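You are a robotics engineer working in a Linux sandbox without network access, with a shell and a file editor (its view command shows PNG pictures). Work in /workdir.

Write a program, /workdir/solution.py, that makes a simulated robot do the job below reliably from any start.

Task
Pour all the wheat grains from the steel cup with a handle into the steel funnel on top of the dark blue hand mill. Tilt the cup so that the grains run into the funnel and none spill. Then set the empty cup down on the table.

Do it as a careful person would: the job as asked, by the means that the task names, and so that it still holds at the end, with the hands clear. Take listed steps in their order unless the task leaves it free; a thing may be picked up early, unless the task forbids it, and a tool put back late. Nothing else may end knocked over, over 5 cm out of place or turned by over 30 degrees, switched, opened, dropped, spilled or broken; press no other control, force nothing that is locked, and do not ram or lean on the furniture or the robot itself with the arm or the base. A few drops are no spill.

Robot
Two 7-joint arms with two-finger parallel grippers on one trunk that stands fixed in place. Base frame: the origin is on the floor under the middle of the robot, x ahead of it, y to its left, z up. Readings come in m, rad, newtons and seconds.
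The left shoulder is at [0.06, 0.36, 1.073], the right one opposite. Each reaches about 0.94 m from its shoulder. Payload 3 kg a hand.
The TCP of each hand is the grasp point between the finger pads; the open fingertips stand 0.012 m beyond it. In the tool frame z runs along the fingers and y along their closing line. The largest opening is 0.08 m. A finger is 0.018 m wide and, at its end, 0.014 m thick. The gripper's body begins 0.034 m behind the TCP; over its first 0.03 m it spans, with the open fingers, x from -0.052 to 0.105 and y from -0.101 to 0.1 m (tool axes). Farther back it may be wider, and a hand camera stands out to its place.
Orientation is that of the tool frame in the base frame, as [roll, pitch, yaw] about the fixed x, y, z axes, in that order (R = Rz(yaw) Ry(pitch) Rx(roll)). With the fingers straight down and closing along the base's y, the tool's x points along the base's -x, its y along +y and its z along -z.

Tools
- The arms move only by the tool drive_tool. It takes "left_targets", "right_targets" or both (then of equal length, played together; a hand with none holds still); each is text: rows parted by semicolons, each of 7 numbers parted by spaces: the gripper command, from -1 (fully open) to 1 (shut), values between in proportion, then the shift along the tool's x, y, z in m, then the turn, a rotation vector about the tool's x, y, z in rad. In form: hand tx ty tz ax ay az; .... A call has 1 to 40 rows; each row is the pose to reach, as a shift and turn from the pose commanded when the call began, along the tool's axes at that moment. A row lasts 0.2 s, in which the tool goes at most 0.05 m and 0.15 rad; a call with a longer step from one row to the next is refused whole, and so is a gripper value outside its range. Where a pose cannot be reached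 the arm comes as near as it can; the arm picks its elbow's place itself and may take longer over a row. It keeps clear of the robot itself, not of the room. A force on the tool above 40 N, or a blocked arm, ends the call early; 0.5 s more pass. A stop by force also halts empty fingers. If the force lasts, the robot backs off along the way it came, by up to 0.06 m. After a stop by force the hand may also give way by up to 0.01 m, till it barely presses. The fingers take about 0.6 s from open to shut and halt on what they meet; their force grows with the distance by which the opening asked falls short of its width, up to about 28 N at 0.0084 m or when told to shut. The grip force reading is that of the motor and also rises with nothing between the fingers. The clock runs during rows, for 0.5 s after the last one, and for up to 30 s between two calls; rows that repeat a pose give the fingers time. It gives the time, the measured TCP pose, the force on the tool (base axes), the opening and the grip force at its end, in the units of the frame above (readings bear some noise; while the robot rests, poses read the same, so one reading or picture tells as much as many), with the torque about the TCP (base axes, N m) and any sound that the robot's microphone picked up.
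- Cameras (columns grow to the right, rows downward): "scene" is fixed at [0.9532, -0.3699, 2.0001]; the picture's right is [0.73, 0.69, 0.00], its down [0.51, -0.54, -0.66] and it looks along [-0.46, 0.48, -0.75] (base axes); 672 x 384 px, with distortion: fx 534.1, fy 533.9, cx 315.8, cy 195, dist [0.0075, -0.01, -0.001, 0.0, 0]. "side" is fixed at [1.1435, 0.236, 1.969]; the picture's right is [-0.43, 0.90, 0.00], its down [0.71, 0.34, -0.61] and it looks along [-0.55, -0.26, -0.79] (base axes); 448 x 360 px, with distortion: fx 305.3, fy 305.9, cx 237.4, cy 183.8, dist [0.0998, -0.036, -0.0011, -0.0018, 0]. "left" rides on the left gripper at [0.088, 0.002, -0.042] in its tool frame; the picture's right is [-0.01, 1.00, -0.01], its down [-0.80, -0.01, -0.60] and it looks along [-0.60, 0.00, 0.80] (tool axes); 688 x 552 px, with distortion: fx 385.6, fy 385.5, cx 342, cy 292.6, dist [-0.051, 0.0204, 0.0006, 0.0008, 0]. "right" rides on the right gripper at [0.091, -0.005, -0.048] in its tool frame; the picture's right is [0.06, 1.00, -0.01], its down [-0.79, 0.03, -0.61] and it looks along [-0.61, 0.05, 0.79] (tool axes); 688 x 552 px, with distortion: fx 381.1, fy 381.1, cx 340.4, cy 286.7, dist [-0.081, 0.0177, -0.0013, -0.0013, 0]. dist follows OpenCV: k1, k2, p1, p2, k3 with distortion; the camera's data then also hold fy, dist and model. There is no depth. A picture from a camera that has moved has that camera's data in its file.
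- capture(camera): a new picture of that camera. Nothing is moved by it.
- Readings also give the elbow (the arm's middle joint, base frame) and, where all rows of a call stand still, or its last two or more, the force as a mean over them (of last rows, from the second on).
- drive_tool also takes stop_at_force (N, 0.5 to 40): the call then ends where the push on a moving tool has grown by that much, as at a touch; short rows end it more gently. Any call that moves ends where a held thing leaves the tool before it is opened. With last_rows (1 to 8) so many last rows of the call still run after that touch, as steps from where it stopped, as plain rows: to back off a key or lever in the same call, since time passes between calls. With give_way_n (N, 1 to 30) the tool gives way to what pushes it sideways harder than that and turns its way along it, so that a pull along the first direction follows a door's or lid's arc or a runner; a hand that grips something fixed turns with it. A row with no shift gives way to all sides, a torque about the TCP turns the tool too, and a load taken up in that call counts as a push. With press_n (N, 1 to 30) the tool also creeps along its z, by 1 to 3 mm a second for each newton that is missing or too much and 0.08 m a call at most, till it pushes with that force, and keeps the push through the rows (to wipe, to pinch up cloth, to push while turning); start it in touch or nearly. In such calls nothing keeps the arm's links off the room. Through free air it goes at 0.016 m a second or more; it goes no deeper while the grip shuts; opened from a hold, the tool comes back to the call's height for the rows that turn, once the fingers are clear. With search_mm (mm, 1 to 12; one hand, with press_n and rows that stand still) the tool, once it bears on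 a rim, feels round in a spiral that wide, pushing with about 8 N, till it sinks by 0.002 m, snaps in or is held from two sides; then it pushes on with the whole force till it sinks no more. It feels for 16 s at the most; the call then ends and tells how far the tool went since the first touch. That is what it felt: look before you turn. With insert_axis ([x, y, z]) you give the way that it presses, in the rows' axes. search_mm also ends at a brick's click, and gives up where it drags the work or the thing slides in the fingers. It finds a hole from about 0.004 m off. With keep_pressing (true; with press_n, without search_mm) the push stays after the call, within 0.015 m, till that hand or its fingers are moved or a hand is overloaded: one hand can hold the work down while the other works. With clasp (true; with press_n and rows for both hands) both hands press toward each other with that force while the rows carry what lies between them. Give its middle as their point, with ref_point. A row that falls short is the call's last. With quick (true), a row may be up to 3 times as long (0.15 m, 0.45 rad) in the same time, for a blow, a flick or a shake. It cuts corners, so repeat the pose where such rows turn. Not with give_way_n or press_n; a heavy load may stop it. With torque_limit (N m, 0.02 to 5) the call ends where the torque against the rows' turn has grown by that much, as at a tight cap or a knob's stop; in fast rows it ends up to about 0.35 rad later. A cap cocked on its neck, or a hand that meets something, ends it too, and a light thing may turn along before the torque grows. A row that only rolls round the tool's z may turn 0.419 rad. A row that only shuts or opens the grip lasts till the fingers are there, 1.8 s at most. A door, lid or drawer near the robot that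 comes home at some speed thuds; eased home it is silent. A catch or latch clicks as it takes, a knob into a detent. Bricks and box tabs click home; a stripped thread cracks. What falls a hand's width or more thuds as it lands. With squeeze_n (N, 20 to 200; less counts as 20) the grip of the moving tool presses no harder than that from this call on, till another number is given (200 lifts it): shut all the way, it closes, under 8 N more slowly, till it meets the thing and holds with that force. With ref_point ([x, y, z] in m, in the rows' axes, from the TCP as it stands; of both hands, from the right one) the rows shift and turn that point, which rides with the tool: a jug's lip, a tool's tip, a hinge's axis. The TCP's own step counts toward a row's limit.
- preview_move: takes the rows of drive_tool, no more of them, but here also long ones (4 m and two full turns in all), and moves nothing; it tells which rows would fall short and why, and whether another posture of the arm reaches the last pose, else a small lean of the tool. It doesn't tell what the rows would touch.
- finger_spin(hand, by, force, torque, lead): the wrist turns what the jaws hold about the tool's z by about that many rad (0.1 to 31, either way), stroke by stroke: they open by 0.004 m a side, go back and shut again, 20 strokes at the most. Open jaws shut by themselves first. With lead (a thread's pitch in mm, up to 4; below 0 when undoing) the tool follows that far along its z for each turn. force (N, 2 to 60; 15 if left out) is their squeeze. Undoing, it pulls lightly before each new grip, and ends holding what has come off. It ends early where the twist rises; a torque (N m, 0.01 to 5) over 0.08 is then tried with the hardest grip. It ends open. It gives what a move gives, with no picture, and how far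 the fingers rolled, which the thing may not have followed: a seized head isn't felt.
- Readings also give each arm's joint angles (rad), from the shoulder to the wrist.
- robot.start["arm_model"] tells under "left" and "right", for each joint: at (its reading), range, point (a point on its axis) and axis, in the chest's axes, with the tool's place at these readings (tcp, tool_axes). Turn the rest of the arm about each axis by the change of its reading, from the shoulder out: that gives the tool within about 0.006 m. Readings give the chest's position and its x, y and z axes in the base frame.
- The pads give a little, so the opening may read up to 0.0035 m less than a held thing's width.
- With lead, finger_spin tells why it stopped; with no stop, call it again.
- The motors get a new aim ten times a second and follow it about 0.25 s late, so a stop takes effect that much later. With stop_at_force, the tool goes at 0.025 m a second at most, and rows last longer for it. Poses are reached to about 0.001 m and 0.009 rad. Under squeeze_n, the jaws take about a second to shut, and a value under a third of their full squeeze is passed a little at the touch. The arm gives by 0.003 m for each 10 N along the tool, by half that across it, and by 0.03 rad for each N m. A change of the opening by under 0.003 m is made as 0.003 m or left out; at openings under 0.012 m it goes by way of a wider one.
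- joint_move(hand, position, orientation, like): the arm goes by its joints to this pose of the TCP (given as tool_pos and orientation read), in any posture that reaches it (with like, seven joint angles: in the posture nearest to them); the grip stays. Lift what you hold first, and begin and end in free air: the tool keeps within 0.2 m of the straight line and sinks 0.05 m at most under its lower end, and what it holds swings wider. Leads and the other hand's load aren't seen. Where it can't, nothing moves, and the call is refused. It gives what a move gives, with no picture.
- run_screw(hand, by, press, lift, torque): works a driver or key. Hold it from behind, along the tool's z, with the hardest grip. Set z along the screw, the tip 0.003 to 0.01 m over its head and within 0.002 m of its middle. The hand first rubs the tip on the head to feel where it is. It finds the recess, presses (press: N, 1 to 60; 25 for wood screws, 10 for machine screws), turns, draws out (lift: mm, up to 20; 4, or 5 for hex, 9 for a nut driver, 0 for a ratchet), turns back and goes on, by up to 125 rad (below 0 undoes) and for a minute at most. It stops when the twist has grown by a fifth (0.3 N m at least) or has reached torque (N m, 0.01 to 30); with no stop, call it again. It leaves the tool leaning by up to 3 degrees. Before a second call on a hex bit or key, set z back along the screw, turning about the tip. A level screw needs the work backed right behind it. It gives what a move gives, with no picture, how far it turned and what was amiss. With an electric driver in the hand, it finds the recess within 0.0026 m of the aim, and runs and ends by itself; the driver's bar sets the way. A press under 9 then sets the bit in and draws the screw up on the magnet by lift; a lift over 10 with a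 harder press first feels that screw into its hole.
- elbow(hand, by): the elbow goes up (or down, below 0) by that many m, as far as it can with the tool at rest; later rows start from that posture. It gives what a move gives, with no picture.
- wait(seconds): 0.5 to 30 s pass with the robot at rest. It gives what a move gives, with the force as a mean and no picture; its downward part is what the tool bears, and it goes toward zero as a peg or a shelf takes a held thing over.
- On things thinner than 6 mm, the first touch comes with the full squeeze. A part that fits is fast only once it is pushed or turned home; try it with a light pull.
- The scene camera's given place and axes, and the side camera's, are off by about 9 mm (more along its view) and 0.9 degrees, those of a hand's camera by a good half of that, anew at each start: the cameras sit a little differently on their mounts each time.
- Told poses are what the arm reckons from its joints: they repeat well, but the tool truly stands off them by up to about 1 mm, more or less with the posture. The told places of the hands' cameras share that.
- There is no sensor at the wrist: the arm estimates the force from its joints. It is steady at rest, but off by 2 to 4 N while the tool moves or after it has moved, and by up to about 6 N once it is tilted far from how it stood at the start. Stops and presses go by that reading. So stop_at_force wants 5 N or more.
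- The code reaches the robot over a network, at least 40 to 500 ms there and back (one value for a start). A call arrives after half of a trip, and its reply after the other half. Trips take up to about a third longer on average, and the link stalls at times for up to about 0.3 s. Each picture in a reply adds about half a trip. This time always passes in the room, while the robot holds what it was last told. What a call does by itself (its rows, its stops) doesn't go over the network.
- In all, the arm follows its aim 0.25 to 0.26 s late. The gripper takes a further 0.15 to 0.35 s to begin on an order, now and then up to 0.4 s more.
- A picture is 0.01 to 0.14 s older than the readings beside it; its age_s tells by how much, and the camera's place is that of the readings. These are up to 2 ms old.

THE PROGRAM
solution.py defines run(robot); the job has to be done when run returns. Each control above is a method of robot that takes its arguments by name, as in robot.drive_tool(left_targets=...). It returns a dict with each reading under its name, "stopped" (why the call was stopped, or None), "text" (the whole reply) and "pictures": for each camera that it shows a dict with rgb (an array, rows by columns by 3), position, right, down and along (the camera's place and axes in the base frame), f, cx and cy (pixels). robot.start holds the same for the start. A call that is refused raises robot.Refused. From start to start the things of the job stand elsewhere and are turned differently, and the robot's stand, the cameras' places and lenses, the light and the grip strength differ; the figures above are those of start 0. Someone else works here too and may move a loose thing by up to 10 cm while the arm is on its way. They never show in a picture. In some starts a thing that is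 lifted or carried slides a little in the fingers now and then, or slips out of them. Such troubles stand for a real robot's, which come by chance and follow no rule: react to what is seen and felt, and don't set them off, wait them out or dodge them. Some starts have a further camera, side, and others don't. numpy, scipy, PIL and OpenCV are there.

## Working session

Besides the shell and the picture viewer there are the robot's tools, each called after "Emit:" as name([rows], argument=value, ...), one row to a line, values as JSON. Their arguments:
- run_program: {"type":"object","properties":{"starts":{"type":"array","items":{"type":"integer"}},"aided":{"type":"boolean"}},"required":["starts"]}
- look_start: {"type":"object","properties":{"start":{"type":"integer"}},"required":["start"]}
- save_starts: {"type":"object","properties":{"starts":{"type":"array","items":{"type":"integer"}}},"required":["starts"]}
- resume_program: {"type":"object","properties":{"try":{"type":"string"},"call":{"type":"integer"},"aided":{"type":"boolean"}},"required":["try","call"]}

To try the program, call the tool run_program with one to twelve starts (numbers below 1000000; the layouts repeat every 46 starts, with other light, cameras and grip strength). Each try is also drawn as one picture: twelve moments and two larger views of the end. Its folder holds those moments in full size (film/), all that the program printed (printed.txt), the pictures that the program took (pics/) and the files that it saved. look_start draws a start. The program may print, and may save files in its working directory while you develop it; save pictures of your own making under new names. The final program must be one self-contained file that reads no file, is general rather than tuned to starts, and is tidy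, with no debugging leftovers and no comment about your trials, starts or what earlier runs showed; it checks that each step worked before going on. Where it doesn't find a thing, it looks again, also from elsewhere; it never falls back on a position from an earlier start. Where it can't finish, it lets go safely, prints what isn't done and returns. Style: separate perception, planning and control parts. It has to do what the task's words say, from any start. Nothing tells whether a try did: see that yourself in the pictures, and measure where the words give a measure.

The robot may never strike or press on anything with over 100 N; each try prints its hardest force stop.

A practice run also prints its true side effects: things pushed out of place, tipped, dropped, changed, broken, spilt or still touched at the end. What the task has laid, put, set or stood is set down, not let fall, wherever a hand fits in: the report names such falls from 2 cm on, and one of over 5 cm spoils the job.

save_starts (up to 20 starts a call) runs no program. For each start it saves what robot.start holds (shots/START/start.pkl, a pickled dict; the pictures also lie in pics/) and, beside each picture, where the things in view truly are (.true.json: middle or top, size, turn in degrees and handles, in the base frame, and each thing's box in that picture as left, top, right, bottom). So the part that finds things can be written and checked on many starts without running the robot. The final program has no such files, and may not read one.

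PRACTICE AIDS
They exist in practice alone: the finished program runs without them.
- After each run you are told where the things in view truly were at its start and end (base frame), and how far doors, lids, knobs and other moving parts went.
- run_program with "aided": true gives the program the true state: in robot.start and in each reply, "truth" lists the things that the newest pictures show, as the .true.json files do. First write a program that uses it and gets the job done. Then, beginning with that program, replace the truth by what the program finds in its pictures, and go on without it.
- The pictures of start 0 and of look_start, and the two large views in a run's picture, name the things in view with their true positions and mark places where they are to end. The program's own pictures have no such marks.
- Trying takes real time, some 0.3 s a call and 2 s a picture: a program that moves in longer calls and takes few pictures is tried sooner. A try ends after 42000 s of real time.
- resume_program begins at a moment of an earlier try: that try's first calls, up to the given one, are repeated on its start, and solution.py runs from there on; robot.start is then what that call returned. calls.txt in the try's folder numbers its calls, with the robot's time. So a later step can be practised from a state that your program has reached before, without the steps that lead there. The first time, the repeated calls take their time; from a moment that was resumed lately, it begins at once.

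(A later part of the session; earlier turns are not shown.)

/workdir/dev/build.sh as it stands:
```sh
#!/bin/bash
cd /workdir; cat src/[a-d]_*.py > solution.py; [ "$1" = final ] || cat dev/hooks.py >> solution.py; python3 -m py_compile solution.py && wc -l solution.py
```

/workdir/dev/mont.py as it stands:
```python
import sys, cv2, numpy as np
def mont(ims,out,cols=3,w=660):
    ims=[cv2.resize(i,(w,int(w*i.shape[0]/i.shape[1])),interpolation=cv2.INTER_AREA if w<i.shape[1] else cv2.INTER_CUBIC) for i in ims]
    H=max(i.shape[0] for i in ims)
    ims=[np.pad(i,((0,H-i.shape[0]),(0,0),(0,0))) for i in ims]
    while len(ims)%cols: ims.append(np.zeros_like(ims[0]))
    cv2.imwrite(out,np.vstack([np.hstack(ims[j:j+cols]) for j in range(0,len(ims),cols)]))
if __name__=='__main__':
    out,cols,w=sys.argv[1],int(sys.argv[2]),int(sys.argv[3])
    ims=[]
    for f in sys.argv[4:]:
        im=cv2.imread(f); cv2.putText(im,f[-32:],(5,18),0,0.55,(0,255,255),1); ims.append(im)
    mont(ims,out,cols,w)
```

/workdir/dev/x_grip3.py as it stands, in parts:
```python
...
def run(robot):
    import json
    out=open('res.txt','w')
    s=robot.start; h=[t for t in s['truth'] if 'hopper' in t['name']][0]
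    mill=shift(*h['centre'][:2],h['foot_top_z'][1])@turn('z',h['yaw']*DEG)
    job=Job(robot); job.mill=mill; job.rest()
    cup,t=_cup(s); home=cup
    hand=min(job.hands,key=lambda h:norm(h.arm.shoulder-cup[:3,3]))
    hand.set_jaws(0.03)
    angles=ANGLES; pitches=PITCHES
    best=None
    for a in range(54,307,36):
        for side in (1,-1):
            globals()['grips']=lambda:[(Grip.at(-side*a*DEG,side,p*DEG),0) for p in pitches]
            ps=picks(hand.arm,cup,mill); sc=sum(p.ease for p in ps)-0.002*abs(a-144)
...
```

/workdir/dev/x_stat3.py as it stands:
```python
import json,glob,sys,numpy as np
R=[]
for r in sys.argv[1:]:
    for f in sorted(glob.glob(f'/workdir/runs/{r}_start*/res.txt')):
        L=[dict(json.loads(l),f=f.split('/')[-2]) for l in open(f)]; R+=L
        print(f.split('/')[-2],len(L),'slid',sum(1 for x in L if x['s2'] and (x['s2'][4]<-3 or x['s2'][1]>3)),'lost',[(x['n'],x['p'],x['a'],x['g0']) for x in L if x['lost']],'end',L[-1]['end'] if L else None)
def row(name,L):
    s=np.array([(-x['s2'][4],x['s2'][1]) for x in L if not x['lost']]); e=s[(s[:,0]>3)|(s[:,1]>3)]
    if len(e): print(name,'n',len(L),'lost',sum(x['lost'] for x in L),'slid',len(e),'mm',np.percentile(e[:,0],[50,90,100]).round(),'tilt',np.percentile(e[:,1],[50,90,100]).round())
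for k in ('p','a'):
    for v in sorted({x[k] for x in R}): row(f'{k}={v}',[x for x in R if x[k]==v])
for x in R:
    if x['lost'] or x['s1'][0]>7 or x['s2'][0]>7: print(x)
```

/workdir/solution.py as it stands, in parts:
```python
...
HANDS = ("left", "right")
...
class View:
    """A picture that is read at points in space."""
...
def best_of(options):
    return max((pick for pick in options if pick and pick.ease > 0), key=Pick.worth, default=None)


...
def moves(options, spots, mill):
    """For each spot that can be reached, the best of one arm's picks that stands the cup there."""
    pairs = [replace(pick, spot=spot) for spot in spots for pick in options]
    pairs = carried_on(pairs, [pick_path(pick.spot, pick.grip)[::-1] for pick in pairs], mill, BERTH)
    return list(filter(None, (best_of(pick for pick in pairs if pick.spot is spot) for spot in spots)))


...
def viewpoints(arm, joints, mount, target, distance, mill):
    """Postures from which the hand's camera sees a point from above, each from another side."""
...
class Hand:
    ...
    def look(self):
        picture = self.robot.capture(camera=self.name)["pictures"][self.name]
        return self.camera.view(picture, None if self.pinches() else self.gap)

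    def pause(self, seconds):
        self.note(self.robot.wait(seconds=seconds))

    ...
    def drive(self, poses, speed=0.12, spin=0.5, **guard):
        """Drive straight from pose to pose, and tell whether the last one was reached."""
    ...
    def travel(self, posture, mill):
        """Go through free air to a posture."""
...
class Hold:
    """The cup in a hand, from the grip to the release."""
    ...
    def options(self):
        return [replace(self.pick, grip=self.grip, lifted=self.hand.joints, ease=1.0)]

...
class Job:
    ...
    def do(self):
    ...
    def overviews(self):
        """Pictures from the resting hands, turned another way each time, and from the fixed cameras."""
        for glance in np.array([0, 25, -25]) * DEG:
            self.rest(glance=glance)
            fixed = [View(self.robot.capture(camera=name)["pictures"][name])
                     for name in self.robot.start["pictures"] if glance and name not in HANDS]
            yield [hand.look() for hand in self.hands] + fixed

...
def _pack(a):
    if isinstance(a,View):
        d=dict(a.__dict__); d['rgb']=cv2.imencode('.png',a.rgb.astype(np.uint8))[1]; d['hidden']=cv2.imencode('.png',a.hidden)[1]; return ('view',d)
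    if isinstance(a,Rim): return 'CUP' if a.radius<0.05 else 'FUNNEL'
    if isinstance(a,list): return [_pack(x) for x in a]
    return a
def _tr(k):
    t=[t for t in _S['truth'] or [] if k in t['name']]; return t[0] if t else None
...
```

View /workdir/viz/m.png

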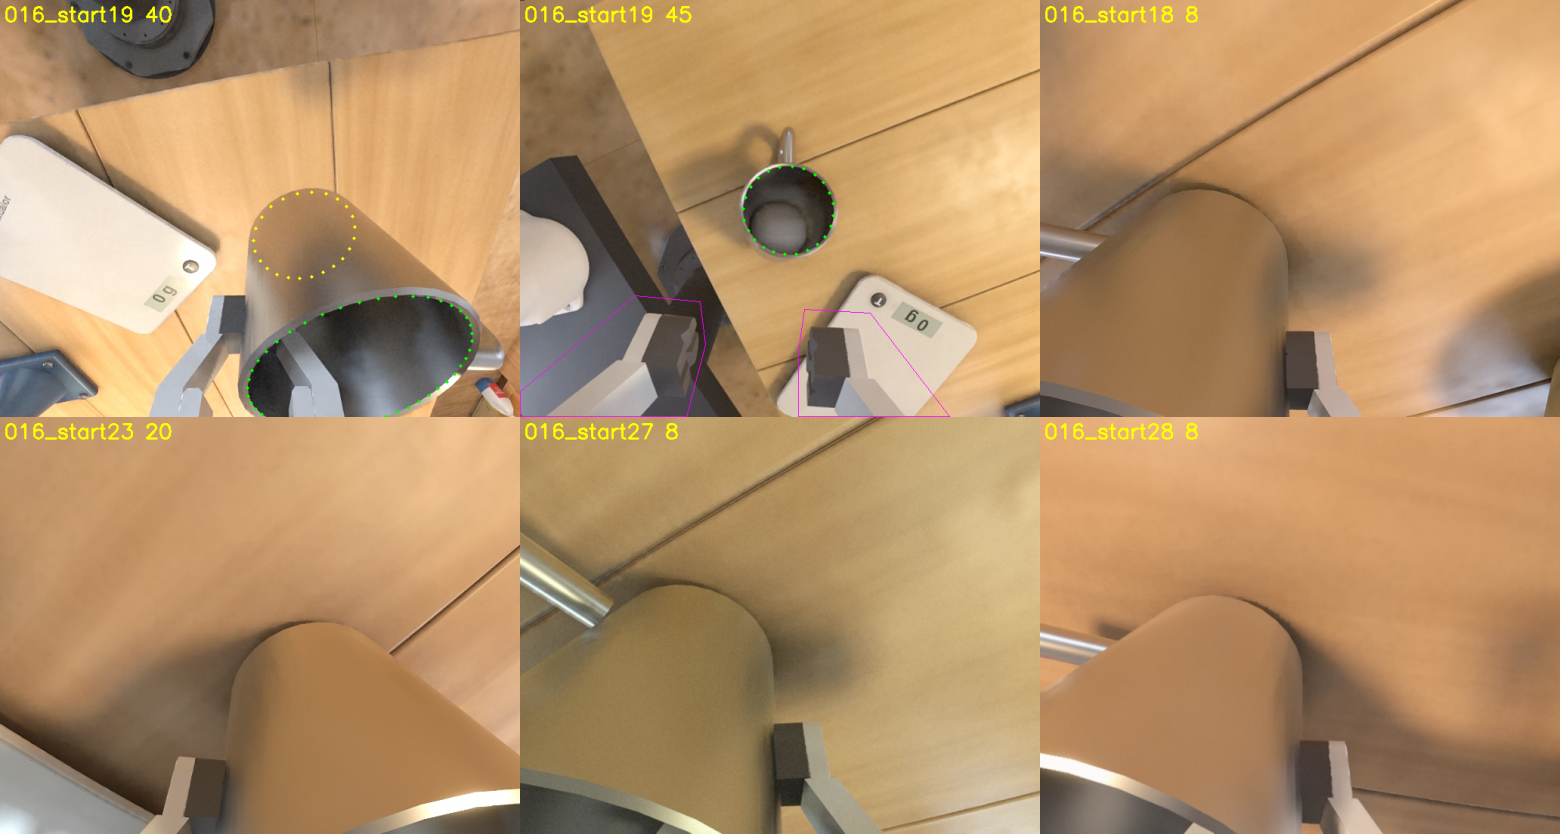

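View /workdir/runs/016_start19/film.png

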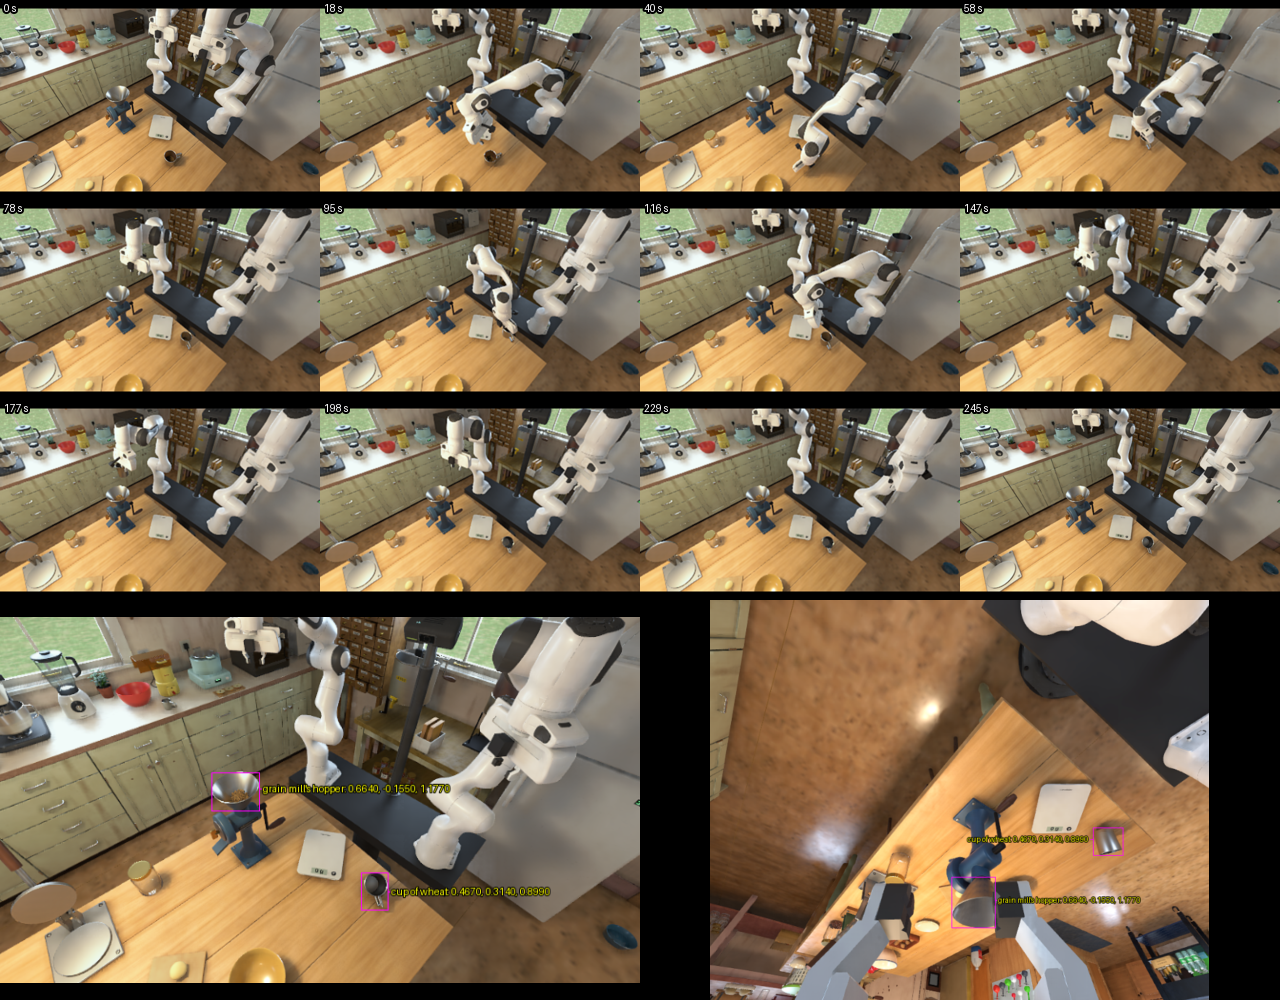

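```bash
cd /workdir && sed -e 's/    job=Job(robot); job.mill=mill; job.rest()/    job=Job(robot); job.regrips=5; job.do(); job.rest()/' -e "s/cup,t=_cup(s); home=cup/cup,t=_cup(robot.capture(camera='left')); home=cup/" dev/x_grip3.py > dev/x_grip4.py && (cat src/[a-d]_*.py dev/x_grip4.py; echo "ANGLES=[54,54,126,198,198]; PITCHES=[62,80]; COUNT=60") > solution.py
```

```text
(no output)
```

Emit:
run_program(starts=[0,3,5,12,14,16,24,27,19,33,17,23], aided=true)

```text
start 0: the program ran to its end; ended at 595 s after 333 calls; force stops 0; side effects: wheat cup tipped; picture: runs/017_start0/film.png
truly, at the start (base frame, m): cup of wheat middle [0.795, 0.213, 0.907], turned -48.0 degrees; grain mill's hopper middle [0.749, -0.159, 1.182], turned 3.0 degrees
truly, at the end (base frame, m): cup of wheat middle [0.676, 0.054, 0.898], turned -77.0 degrees; grain mill's hopper middle [0.749, -0.159, 1.182], turned 3.0 degrees; kitchen scale middle [0.543, 0.074, 0.873], turned -155.0 degrees; kitchen scale tare button middle [0.456, 0.128, 0.883], slid to -0.0 (shut 0.0, open 0.002); grain mill crank middle [0.663, -0.163, 1.032], turned to 0.0 degrees (shut 0.0, open 360.0); grain mill crank grip middle [0.61, -0.165, 0.934], turned to 0.0 degrees (shut 0.0, open 360.0); burr screw middle [0.862, -0.154, 1.074], turned to 0.0 degrees (shut 0.0, open 90.0); yellow bowl middle [1.019, 0.018, 0.899], turned 35.0 degrees
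truly, parts that move: grain mill crank turns from 0 (shut) to 360 (open) degrees: 0 at the start, 0 to 0 on the way, 0 at the end; burr screw turns from 0 (shut) to 90 (open) degrees: 0 at the start, 0 to 0 on the way, 0 at the end; kitchen scale tare button slides from 0 (shut) to 2 (open) mm: -0 at the start, -0 to -0 on the way, -0 at the end; grain mill crank grip turns from 0 (shut) to 360 (open) degrees: 0 at the start, 0 to 0 on the way, 0 at the end

start 3: the program ran to its end; ended at 514 s after 310 calls; force stops 0; side effects: wheat cup tipped; picture: runs/017_start3/film.png
truly, at the start (base frame, m): cup of wheat middle [0.683, 0.232, 0.908], turned 67.0 degrees; grain mill's hopper middle [0.753, -0.345, 1.183], turned 3.0 degrees
truly, at the end (base frame, m): cup of wheat middle [0.528, 0.161, 0.892], turned 50.0 degrees; grain mill's hopper middle [0.753, -0.345, 1.183], turned 3.0 degrees; kitchen scale tare button middle [0.513, -0.05, 0.884], slid to -0.0 (shut 0.0, open 0.002); kitchen scale middle [0.579, -0.128, 0.874], turned -172.0 degrees
truly, parts that move: grain mill crank turns from 0 (shut) to 360 (open) degrees: 0 at the start, 0 to 0 on the way, 0 at the end; burr screw turns from 0 (shut) to 90 (open) degrees: 0 at the start, 0 to 0 on the way, 0 at the end; kitchen scale tare button slides from 0 (shut) to 2 (open) mm: -0 at the start, -0 to -0 on the way, -0 at the end; table right north drawer slides from 0 (shut) to 288 (open) mm: 0 at the start, 0 to 0 on the way, 0 at the end; grain mill crank grip turns from 0 (shut) to 360 (open) degrees: 0 at the start, 0 to 0 on the way, 0 at the end

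start 5: the program ran to its end; ended at 199 s after 110 calls; force stops 0; side effects: none; picture: runs/017_start5/film.png
truly, at the start (base frame, m): cup of wheat middle [0.704, 0.084, 0.904], turned -44.0 degrees; grain mill's hopper middle [0.735, -0.132, 1.179], turned 1.0 degrees
truly, at the end (base frame, m): cup of wheat middle [0.621, 0.383, 0.904], turned -60.0 degrees; grain mill's hopper middle [0.735, -0.132, 1.179], turned 1.0 degrees; kitchen scale tare button middle [0.404, 0.177, 0.881], slid to -0.0 (shut 0.0, open 0.002); kitchen scale middle [0.492, 0.125, 0.87], turned -154.0 degrees
truly, parts that move: grain mill crank turns from 0 (shut) to 360 (open) degrees: 0 at the start, 0 to 0 on the way, 0 at the end; burr screw turns from 0 (shut) to 90 (open) degrees: 0 at the start, 0 to 0 on the way, 0 at the end; grain mill crank grip turns from 0 (shut) to 360 (open) degrees: 0 at the start, 0 to 0 on the way, 0 at the end; kitchen scale tare button slides from 0 (shut) to 2 (open) mm: -0 at the start, -0 to -0 on the way, -0 at the end; table left south drawer slides from 0 (shut) to 288 (open) mm: 0 at the start, 0 to 0 on the way, 0 at the end

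start 12: the program ran to its end; ended at 278 s after 153 calls; force stops 0; side effects: wheat cup tipped; picture: runs/017_start12/film.png
truly, at the start (base frame, m): cup of wheat middle [0.657, 0.144, 0.907], turned 118.0 degrees; grain mill's hopper middle [0.651, -0.207, 1.182], turned -6.0 degrees
truly, at the end (base frame, m): cup of wheat middle [0.533, 0.192, 0.892], turned 43.0 degrees; grain mill's hopper middle [0.651, -0.207, 1.182], turned -6.0 degrees; kitchen scale tare button middle [0.499, 0.117, 0.883], slid to -0.0 (shut 0.0, open 0.002); kitchen scale middle [0.47, 0.019, 0.873], turned 131.0 degrees; grain mill crank grip middle [0.512, -0.192, 0.934], turned to 0.0 degrees (shut 0.0, open 360.0); grain mill crank middle [0.565, -0.198, 1.032], turned to 0.0 degrees (shut 0.0, open 360.0); yellow bowl middle [0.844, 0.094, 0.9], turned 30.0 degrees
truly, parts that move: grain mill crank turns from 0 (shut) to 360 (open) degrees: 0 at the start, 0 to 0 on the way, 0 at the end; burr screw turns from 0 (shut) to 90 (open) degrees: 0 at the start, 0 to 0 on the way, 0 at the end; kitchen scale tare button slides from 0 (shut) to 2 (open) mm: -0 at the start, -0 to -0 on the way, -0 at the end; grain mill crank grip turns from 0 (shut) to 360 (open) degrees: 0 at the start, 0 to 0 on the way, 0 at the end

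start 14: the program ran to its end; ended at 240 s after 117 calls; force stops 5, the hardest at 52 N; side effects: the hand isn't clear of wheat cup; picture: runs/017_start14/film.png
truly, at the start (base frame, m): cup of wheat middle [0.519, 0.458, 0.893], turned 130.0 degrees; grain mill's hopper middle [0.673, -0.18, 1.168], turned -4.0 degrees
truly, at the end (base frame, m): cup of wheat middle [0.547, 0.226, 0.893], turned 32.0 degrees; grain mill's hopper middle [0.673, -0.18, 1.168], turned -4.0 degrees; kitchen scale tare button middle [0.562, 0.16, 0.869], slid to -0.0 (shut 0.0, open 0.002); kitchen scale middle [0.527, 0.064, 0.859], turned 127.0 degrees; grain mill crank grip middle [0.533, -0.17, 0.92], turned to 0.0 degrees (shut 0.0, open 360.0); table right north drawer middle [0.785, 0.328, 0.723], slid to 0.0 (shut 0.0, open 0.288); grain mill crank middle [0.587, -0.174, 1.018], turned to 0.0 degrees (shut 0.0, open 360.0); yellow bowl middle [0.89, 0.175, 0.886], turned -15.0 degrees
truly, parts that move: grain mill crank turns from 0 (shut) to 360 (open) degrees: 0 at the start, 0 to 0 on the way, 0 at the end; burr screw turns from 0 (shut) to 90 (open) degrees: 0 at the start, 0 to 0 on the way, 0 at the end; kitchen scale tare button slides from 0 (shut) to 2 (open) mm: -0 at the start, -0 to -0 on the way, -0 at the end; table right north drawer slides from 0 (shut) to 288 (open) mm: 0 at the start, 0 to 0 on the way, 0 at the end; grain mill crank grip turns from 0 (shut) to 360 (open) degrees: 0 at the start, 0 to 0 on the way, 0 at the end

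start 16: the program ran to its end; ended at 301 s after 153 calls; force stops 0; side effects: wheat cup tipped; picture: runs/017_start16/film.png
truly, at the start (base frame, m): cup of wheat middle [0.597, 0.386, 0.895], turned -97.0 degrees; grain mill's hopper middle [0.643, -0.243, 1.17], turned -4.0 degrees
truly, at the end (base frame, m): cup of wheat middle [0.411, 0.196, 0.885], turned 171.0 degrees; grain mill's hopper middle [0.643, -0.243, 1.17], turned -4.0 degrees; kitchen scale tare button middle [0.393, 0.078, 0.871], slid to -0.0 (shut 0.0, open 0.002); kitchen scale middle [0.493, 0.058, 0.861], turned -134.0 degrees; yellow bowl middle [0.833, 0.184, 0.888], turned 27.0 degrees
truly, parts that move: grain mill crank turns from 0 (shut) to 360 (open) degrees: 0 at the start, 0 to 0 on the way, 0 at the end; burr screw turns from 0 (shut) to 90 (open) degrees: 0 at the start, 0 to 0 on the way, 0 at the end; kitchen scale tare button slides from 0 (shut) to 2 (open) mm: -0 at the start, -0 to -0 on the way, -0 at the end; grain mill crank grip turns from 0 (shut) to 360 (open) degrees: 0 at the start, 0 to 0 on the way, 0 at the end

start 24: the program ran to its end; ended at 189 s after 107 calls; force stops 0; side effects: none; picture: runs/017_start24/film.png
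truly, at the start (base frame, m): cup of wheat middle [0.694, 0.148, 0.901], turned -138.0 degrees; grain mill's hopper middle [0.686, -0.085, 1.176], turned 1.0 degrees
truly, at the end (base frame, m): cup of wheat middle [0.467, -0.106, 0.901], turned -145.0 degrees; grain mill's hopper middle [0.686, -0.085, 1.176], turned 1.0 degrees; kitchen scale tare button middle [0.391, 0.172, 0.877], slid to -0.0 (shut 0.0, open 0.002); kitchen scale middle [0.49, 0.149, 0.867], turned -136.0 degrees; grain mill crank grip middle [0.547, -0.13, 0.935], turned to 13.9 degrees (shut 0.0, open 360.0); grain mill crank middle [0.6, -0.1, 1.028], turned to 17.0 degrees (shut 0.0, open 360.0); burr screw middle [0.799, -0.083, 1.068], turned to 0.0 degrees (shut 0.0, open 90.0)
truly, parts that move: grain mill crank turns from 0 (shut) to 360 (open) degrees: 0 at the start, 0 to 17 on the way, 17 at the end; burr screw turns from 0 (shut) to 90 (open) degrees: 0 at the start, 0 to 0 on the way, 0 at the end; grain mill crank grip turns from 0 (shut) to 360 (open) degrees: 0 at the start, 0 to 13.9 on the way, 13.9 at the end; kitchen scale tare button slides from 0 (shut) to 2 (open) mm: -0 at the start, -0 to -0 on the way, -0 at the end; table left south drawer slides from 0 (shut) to 288 (open) mm: 0 at the start, 0 to 0 on the way, 0 at the end

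start 27: the program ran to its end; ended at 791 s after 465 calls; force stops 0; side effects: the hand isn't clear of wheat cup; picture: runs/017_start27/film.png
truly, at the start (base frame, m): cup of wheat middle [0.637, 0.286, 0.905], turned 104.0 degrees; grain mill's hopper middle [0.741, -0.16, 1.18], turned 4.0 degrees
truly, at the end (base frame, m): cup of wheat middle [0.645, 0.007, 0.905], turned -84.0 degrees; grain mill's hopper middle [0.741, -0.16, 1.18], turned 4.0 degrees; kitchen scale middle [0.489, 0.139, 0.871], turned 147.0 degrees; grain mill crank grip middle [0.601, -0.171, 0.932], turned to 0.0 degrees (shut 0.0, open 360.0); kitchen scale tare button middle [0.489, 0.241, 0.881], slid to -0.0 (shut 0.0, open 0.002); grain mill crank middle [0.655, -0.167, 1.03], turned to 0.0 degrees (shut 0.0, open 360.0); burr screw middle [0.853, -0.152, 1.072], turned to 0.0 degrees (shut 0.0, open 90.0); yellow bowl middle [1.003, 0.038, 0.898], turned 18.0 degrees
truly, parts that move: grain mill crank turns from 0 (shut) to 360 (open) degrees: 0 at the start, 0 to 0 on the way, 0 at the end; burr screw turns from 0 (shut) to 90 (open) degrees: 0 at the start, 0 to 0 on the way, 0 at the end; kitchen scale tare button slides from 0 (shut) to 2 (open) mm: -0 at the start, -0 to -0 on the way, -0 at the end; grain mill crank grip turns from 0 (shut) to 360 (open) degrees: 0 at the start, 0 to 0 on the way, 0 at the end; table right north drawer slides from 0 (shut) to 288 (open) mm: 0 at the start, 0 to 0 on the way, 0 at the end

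start 19: the program ran to its end; ended at 787 s after 471 calls; force stops 0; side effects: the hand isn't clear of wheat cup; picture: runs/017_start19/film.png
truly, at the start (base frame, m): cup of wheat middle [0.606, 0.301, 0.902], turned 153.0 degrees; grain mill's hopper middle [0.664, -0.155, 1.177], turned -4.0 degrees
truly, at the end (base frame, m): cup of wheat middle [0.422, 0.276, 0.902], turned 89.0 degrees; grain mill's hopper middle [0.664, -0.155, 1.177], turned -4.0 degrees; kitchen scale tare button middle [0.51, 0.159, 0.878], slid to -0.0 (shut 0.0, open 0.002); kitchen scale middle [0.47, 0.064, 0.868], turned 125.0 degrees; grain mill crank grip middle [0.525, -0.146, 0.929], turned to 0.0 degrees (shut 0.0, open 360.0)
truly, parts that move: grain mill crank turns from 0 (shut) to 360 (open) degrees: 0 at the start, 0 to 0 on the way, 0 at the end; burr screw turns from 0 (shut) to 90 (open) degrees: 0 at the start, 0 to 0 on the way, 0 at the end; kitchen scale tare button slides from 0 (shut) to 2 (open) mm: -0 at the start, -0 to -0 on the way, -0 at the end; grain mill crank grip turns from 0 (shut) to 360 (open) degrees: 0 at the start, 0 to 0 on the way, 0 at the end

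start 33: the program crashed; ended at 225 s after 118 calls; force stops 0; side effects: wheat cup tipped; picture: runs/017_start33/film.png
truly, at the start (base frame, m): cup of wheat middle [0.747, 0.051, 0.903], turned 150.0 degrees; grain mill's hopper middle [0.747, -0.068, 1.178], turned 4.0 degrees
truly, at the end (base frame, m): cup of wheat middle [0.419, -0.128, 0.887], turned -104.0 degrees; grain mill's hopper middle [0.747, -0.068, 1.178], turned 4.0 degrees
truly, parts that move: grain mill crank turns from 0 (shut) to 360 (open) degrees: 0 at the start, 0 to 0 on the way, 0 at the end; burr screw turns from 0 (shut) to 90 (open) degrees: 0 at the start, 0 to 0 on the way, 0 at the end; grain mill crank grip turns from 0 (shut) to 360 (open) degrees: 0 at the start, 0 to 0 on the way, 0 at the end; table left south drawer slides from 0 (shut) to 288 (open) mm: 0 at the start, 0 to 0 on the way, 0 at the end; kitchen scale tare button slides from 0 (shut) to 2 (open) mm: -0 at the start, -0 to -0 on the way, -0 at the end; tortilla press lever turns from -8 (shut) to 95 (open) degrees: 95 at the start, 95 to 95 on the way, 95 at the end
Traceback (most recent call last):
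  File "solution.py", line 1084, in run
    job=Job(robot); job.regrips=5; job.do(); job.rest()
                                   ~~~~~~^^
  File "solution.py", line 962, in do
    cup, view = self.find_cup()
                ~~~~~~~~~~~~~^^
  File "solution.py", line 1024, in find_cup
    raise Trouble("the cup was not found standing on the table")
<run_path>.Trouble: the cup was not found standing on the table

start 17: the program ran to its end; ended at 258 s after 129 calls; force stops 0; side effects: wheat cup tipped; picture: runs/017_start17/film.png
truly, at the start (base frame, m): cup of wheat middle [0.818, -0.056, 0.905], turned -65.0 degrees; grain mill's hopper middle [0.637, -0.264, 1.18], turned -6.0 degrees
truly, at the end (base frame, m): cup of wheat middle [0.485, 0.286, 0.889], turned 120.0 degrees; grain mill's hopper middle [0.637, -0.264, 1.18], turned -6.0 degrees; kitchen scale tare button middle [0.367, 0.067, 0.881], slid to -0.0 (shut 0.0, open 0.002); kitchen scale middle [0.447, 0.004, 0.871], turned -161.0 degrees
truly, parts that move: grain mill crank turns from 0 (shut) to 360 (open) degrees: 0 at the start, 0 to 0 on the way, 0 at the end; burr screw turns from 0 (shut) to 90 (open) degrees: 0 at the start, 0 to 0 on the way, 0 at the end; grain mill crank grip turns from 0 (shut) to 360 (open) degrees: 0 at the start, 0 to 0 on the way, 0 at the end; kitchen scale tare button slides from 0 (shut) to 2 (open) mm: -0 at the start, -0 to -0 on the way, -0 at the end

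start 23: the program crashed; ended at 195 s after 119 calls; force stops 0; side effects: wheat cup tipped; picture: runs/017_start23/film.png
truly, at the start (base frame, m): cup of wheat middle [0.748, 0.383, 0.896], turned -37.0 degrees; grain mill's hopper middle [0.711, -0.083, 1.171], turned 4.0 degrees
truly, at the end (base frame, m): cup of wheat middle [0.561, 0.206, 0.886], turned 173.0 degrees; grain mill's hopper middle [0.711, -0.083, 1.171], turned 4.0 degrees; grain mill crank middle [0.626, -0.094, 1.022], turned to 6.1 degrees (shut 0.0, open 360.0); kitchen scale middle [0.453, 0.166, 0.862], turned -174.0 degrees; grain mill crank grip middle [0.573, -0.108, 0.924], turned to 4.9 degrees (shut 0.0, open 360.0); kitchen scale tare button middle [0.39, 0.246, 0.872], slid to -0.0 (shut 0.0, open 0.002); burr screw middle [0.824, -0.075, 1.063], turned to 0.0 degrees (shut 0.0, open 90.0)
truly, parts that move: grain mill crank turns from 0 (shut) to 360 (open) degrees: 0 at the start, 0 to 6.1 on the way, 6.1 at the end; burr screw turns from 0 (shut) to 90 (open) degrees: 0 at the start, 0 to 0 on the way, 0 at the end; kitchen scale tare button slides from 0 (shut) to 2 (open) mm: -0 at the start, -0 to -0 on the way, -0 at the end; table right north drawer slides from 0 (shut) to 288 (open) mm: 0 at the start, 0 to 0 on the way, 0 at the end; grain mill crank grip turns from 0 (shut) to 360 (open) degrees: 0 at the start, 0 to 4.9 on the way, 4.9 at the end; table left south drawer slides from 0 (shut) to 288 (open) mm: 0 at the start, 0 to 0 on the way, 0 at the end
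Traceback (most recent call last):
  File "solution.py", line 1084, in run
    job=Job(robot); job.regrips=5; job.do(); job.rest()
                                   ~~~~~~^^
  File "solution.py", line 962, in do
    cup, view = self.find_cup()
                ~~~~~~~~~~~~~^^
  File "solution.py", line 1024, in find_cup
    raise Trouble("the cup was not found standing on the table")
<run_path>.Trouble: the cup was not found standing on the table
```

```bash
cd /workdir; python3 dev/x_stat3.py 017
```

```text
017_start0 36 slid 14 lost [(2, 80, 126, 2.9), (28, 80, 198, 2.9), (35, 62, 126, 3.2)] end 67
017_start12 10 slid 5 lost [(9, 80, 54, 2.9)] end 85
017_start14 4 slid 2 lost [] end 0
017_start16 10 slid 2 lost [(9, 62, 126, 3.3)] end 72
017_start17 6 slid 3 lost [(5, 62, 126, 3.2)] end 85
017_start19 60 slid 18 lost [] end 0
017_start23 0 slid 0 lost [] end None
017_start24 2 slid 2 lost [] end 0
017_start27 60 slid 15 lost [] end 0
017_start3 34 slid 13 lost [(4, 62, 126, 3.4), (33, 80, 54, 3.1)] end 85
017_start33 0 slid 0 lost [] end None
017_start5 2 slid 2 lost [] end 0
p=62 n 115 lost 4 slid 37 mm [ 9. 17. 30.] tilt [ 4. 10. 14.]
p=80 n 109 lost 4 slid 37 mm [ 8. 30. 31.] tilt [ 3.  7. 12.]
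a=54 n 66 lost 2 slid 21 mm [11. 19. 30.] tilt [ 5. 12. 14.]
a=90 n 38 lost 0 slid 13 mm [10. 14. 30.] tilt [ 4. 11. 11.]
a=126 n 94 lost 5 slid 33 mm [ 8. 23. 31.] tilt [3. 4. 6.]
a=162 n 13 lost 0 slid 3 mm [ 3. 10. 12.] tilt [1. 3. 4.]
a=198 n 12 lost 1 slid 3 mm [ 6. 25. 30.] tilt [4. 6. 6.]
a=234 n 1 lost 0 slid 1 mm [30. 30. 30.] tilt [0. 0. 0.]
{'n': 2, 'p': 80, 'a': 126, 'side': 1, 'g0': 2.9, 'lost': True, 's1': [2.9, 7, -1.4, -3.9, -10.2], 's2': [0.0, 0, -10.0, -15.2, -41.3], 'end': 0, 'f': '017_start0'}
{'n': 28, 'p': 80, 'a': 198, 'side': 1, 'g0': 2.9, 'lost': True, 's1': [0.0, 28, -15.1, -7.4, -112.8], 's2': None, 'end': 0, 'f': '017_start0'}
{'n': 35, 'p': 62, 'a': 126, 'side': 1, 'g0': 3.2, 'lost': True, 's1': [3.2, 1, 0.3, 0.2, -0.8], 's2': [0.0, 67, 46.2, 47.1, -72.7], 'end': 67, 'f': '017_start0'}
{'n': 9, 'p': 80, 'a': 54, 'side': 1, 'g0': 2.9, 'lost': True, 's1': [0.0, 78, 70.0, 6.2, -119.6], 's2': None, 'end': 85, 'f': '017_start12'}
{'n': 9, 'p': 62, 'a': 126, 'side': -1, 'g0': 3.3, 'lost': True, 's1': [0.0, 30, 34.3, -0.7, -112.0], 's2': None, 'end': 72, 'f': '017_start16'}
{'n': 5, 'p': 62, 'a': 126, 'side': 1, 'g0': 3.2, 'lost': True, 's1': [0.0, 85, 21.9, 63.6, -85.2], 's2': None, 'end': 85, 'f': '017_start17'}
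{'n': 4, 'p': 62, 'a': 126, 'side': 1, 'g0': 3.4, 'lost': True, 's1': [0.0, 0, 5.6, 0.3, -62.2], 's2': None, 'end': 0, 'f': '017_start3'}
{'n': 33, 'p': 80, 'a': 54, 'side': 1, 'g0': 3.1, 'lost': True, 's1': [0.0, 85, 60.0, -8.8, -114.3], 's2': None, 'end': 85, 'f': '017_start3'}
```

```bash
cd /workdir && ls runs/017_start23/pics | head -80 | tr '\n' ' '; sed -n 55,85p runs/017_start23/calls.txt | tr '\n' ';'; echo; sed -n 55,90p runs/017_start33/calls.txt | tr '\n' ';'; dev/py - <<'EOF'
from lib import *
ims=[cv2.imread(f'/workdir/runs/{r}/film.png')[600:] for r in ('017_start23','017_start33','017_start0','017_start16','012_start33','017_start12')]
mont(ims,'/workdir/viz/m.png',2,1000)
EOF
```

```text
000_left.json 000_left.png 000_right.json 000_right.png 000_scene.json 000_scene.png 000_side.json 000_side.png 007_right.json 007_right.png 011_left.json 011_left.png 012_right.json 012_right.png 016_left.json 016_left.png 022_left.json 022_left.png 025_left.json 025_left.png 029_left.json 029_left.png 031_left.json 031_left.png 032_left.json 032_left.png 035_left.json 035_left.png 037_left.json 037_left.png 040_left.json 040_left.png 047_left.json 047_left.png 048_right.json 048_right.png 052_left.json 052_left.png 063_right.json 063_right.png 066_right.json 066_right.png 070_right.json 070_right.png 072_right.json 072_right.png 075_right.json 075_right.png 077_right.json 077_right.png 080_right.json 080_right.png 082_right.json 082_right.png 086_right.json 086_right.png 090_right.json 090_right.png 098_left.json 098_left.png 099_right.json 099_right.png 103_left.json 103_left.png 105_left.json 105_left.png 107_left.json 107_left.png 113_scene.json 113_scene.png 114_side.json 114_side.png 115_left.json 115_left.png 116_right.json 116_right.png 120_left.json 120_left.png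 124_left.json 124_left.png 55 94.8 s drive_tool;56 95.0 s capture;57 97.8 s drive_tool;58 98.0 s capture;59 104.3 s drive_tool;60 104.4 s capture;61 108.7 s drive_tool;62 108.8 s capture;63 112.4 s drive_tool;64 112.6 s capture;65 117.8 s drive_tool;66 117.9 s capture;67 123.2 s drive_tool;68 125.8 s wait;69 126.0 s capture;70 134.9 s drive_tool;71 136.0 s drive_tool;72 136.1 s capture;73 139.5 s drive_tool;74 141.2 s drive_tool;75 142.9 s joint_move;76 144.6 s joint_move;77 146.2 s joint_move;78 148.0 s joint_move;79 148.1 s capture;80 148.3 s capture;81 151.4 s joint_move;82 153.0 s joint_move;83 153.2 s capture;84 155.1 s joint_move;85 155.2 s capture;
55 115.2 s drive_tool;56 115.4 s capture;57 118.4 s drive_tool;58 118.6 s capture;59 123.6 s drive_tool;60 123.8 s capture;61 128.2 s drive_tool;62 128.4 s capture;63 132.1 s drive_tool;64 132.3 s capture;65 137.7 s drive_tool;66 137.9 s capture;67 143.2 s drive_tool;68 145.9 s wait;69 146.2 s capture;70 155.1 s drive_tool;71 156.2 s drive_tool;72 156.4 s capture;73 160.5 s drive_tool;74 162.2 s drive_tool;75 164.1 s joint_move;76 165.8 s joint_move;77 167.6 s joint_move;78 169.3 s joint_move;79 169.5 s capture;80 169.9 s capture;81 171.8 s joint_move;82 173.3 s joint_move;83 173.5 s capture;84 173.8 s capture;85 174.2 s capture;86 174.5 s capture;87 176.5 s joint_move;88 178.4 s joint_move;89 180.1 s joint_move;90 181.9 s joint_move;
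```

View /workdir/viz/m.png

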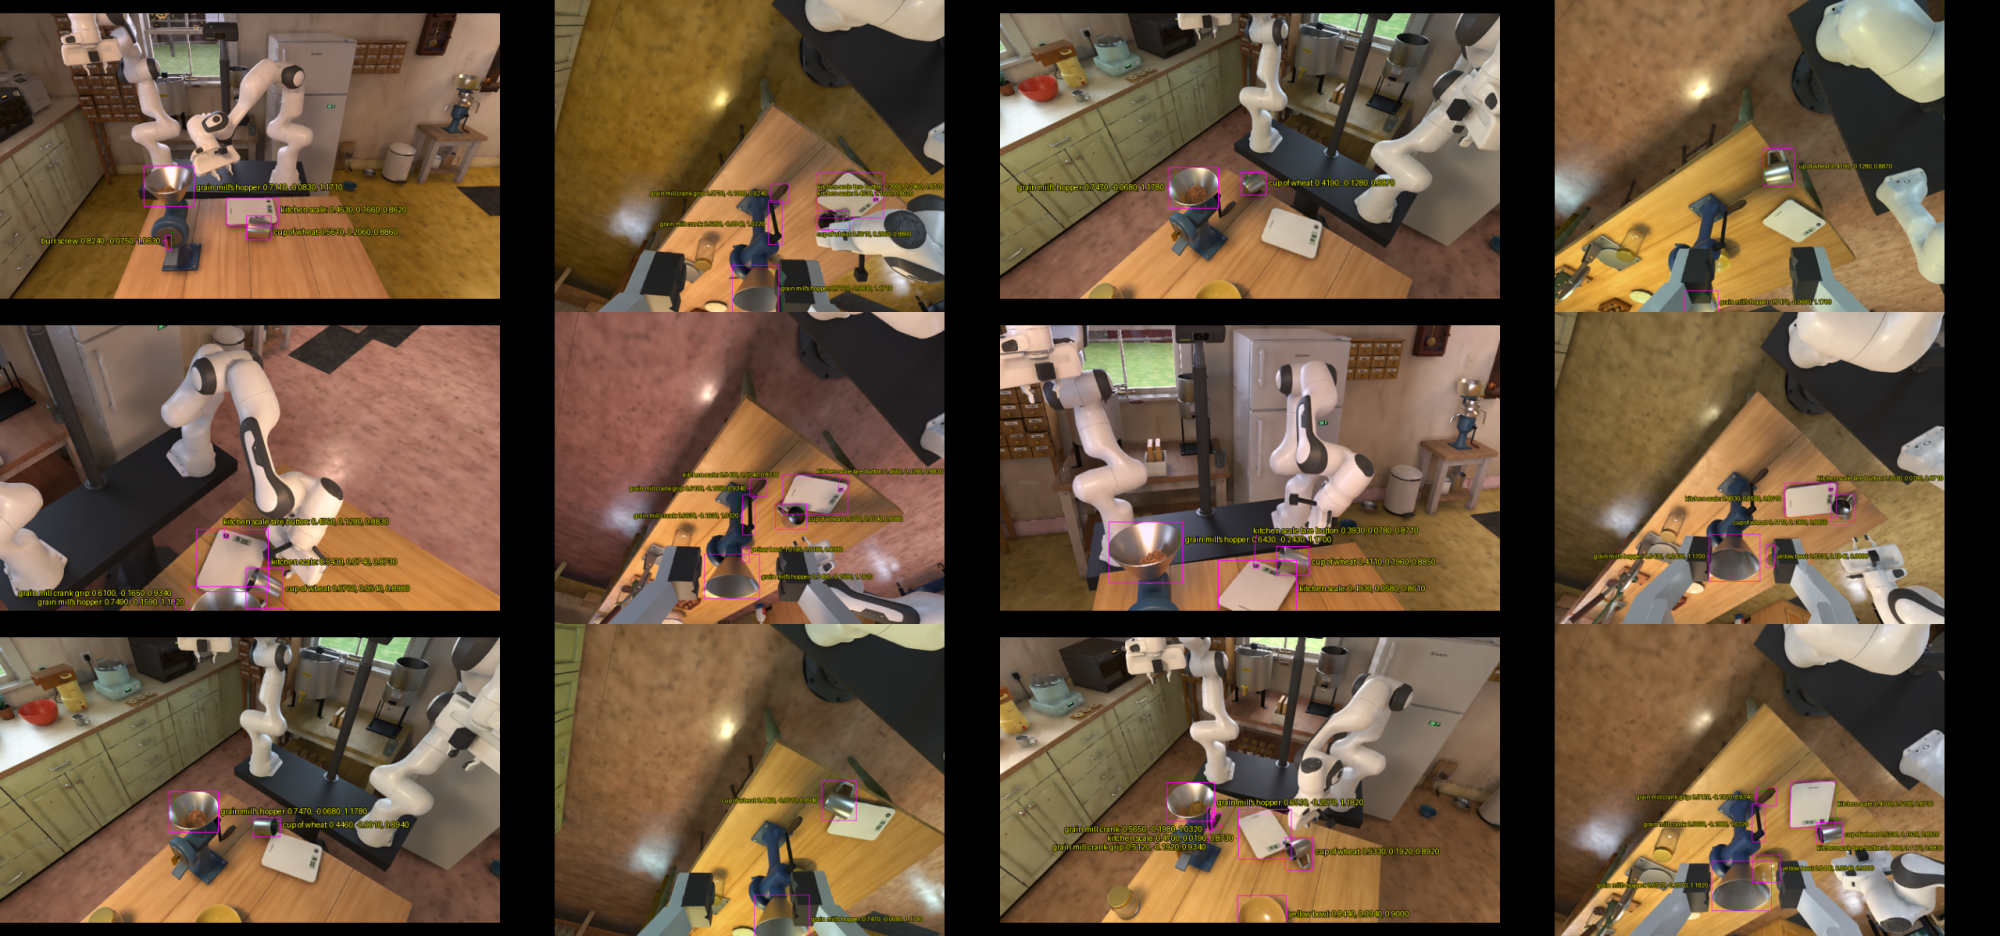

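```bash
cd /workdir && cat > dev/x_drop.py <<'EOF'


class _Dropped(Exception): pass
_pour=Hold.pour
def _pd(self):
    _pour(self)
    move=best_of(moves(self.options(),[self.home],self.mill)); k=np.random.default_rng().integers(5,11)
    self.hand.drive(move.way[:k]); self.hand.opening=0.02; self.hand.drive([self.hand.aim]*3); self.hand.pause(2)
    raise _Dropped
Hold.pour=_pd
def _run(robot):
    job=Job(robot); job.regrips=5
    try: job.do()
    except _Dropped: pass
    views=next(job.overviews())+[View(robot.capture(camera=n)['pictures'][n]) for n in robot.start['pictures'] if n not in HANDS]
    c=None
    for n in ('left','right','scene'):
        c=c or _tr('wheat') or (robot.capture(camera=n) and _tr('wheat'))
    if c is None or c['centre'][2]<0.8: return print('gone',c)
    g=np.array(c['centre']); hand=min(job.hands,key=lambda h:norm(h.arm.shoulder-g)); close=[]
    for i,p in enumerate(islice(viewpoints(hand.arm,hand.joints,hand.camera.mount,g,0.28,job.mill),16)):
        if i in (0,1,2,4,8,12,15): hand.travel(p,job.mill); close.append(hand.look())
    print(c); _pk.dump((_pack(views),_pack(close),job.mill,c),open('drop.pkl','wb'))
EOF
dev/build.sh; cat dev/x_drop.py >> solution.py
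```

```text
1124 solution.py
```

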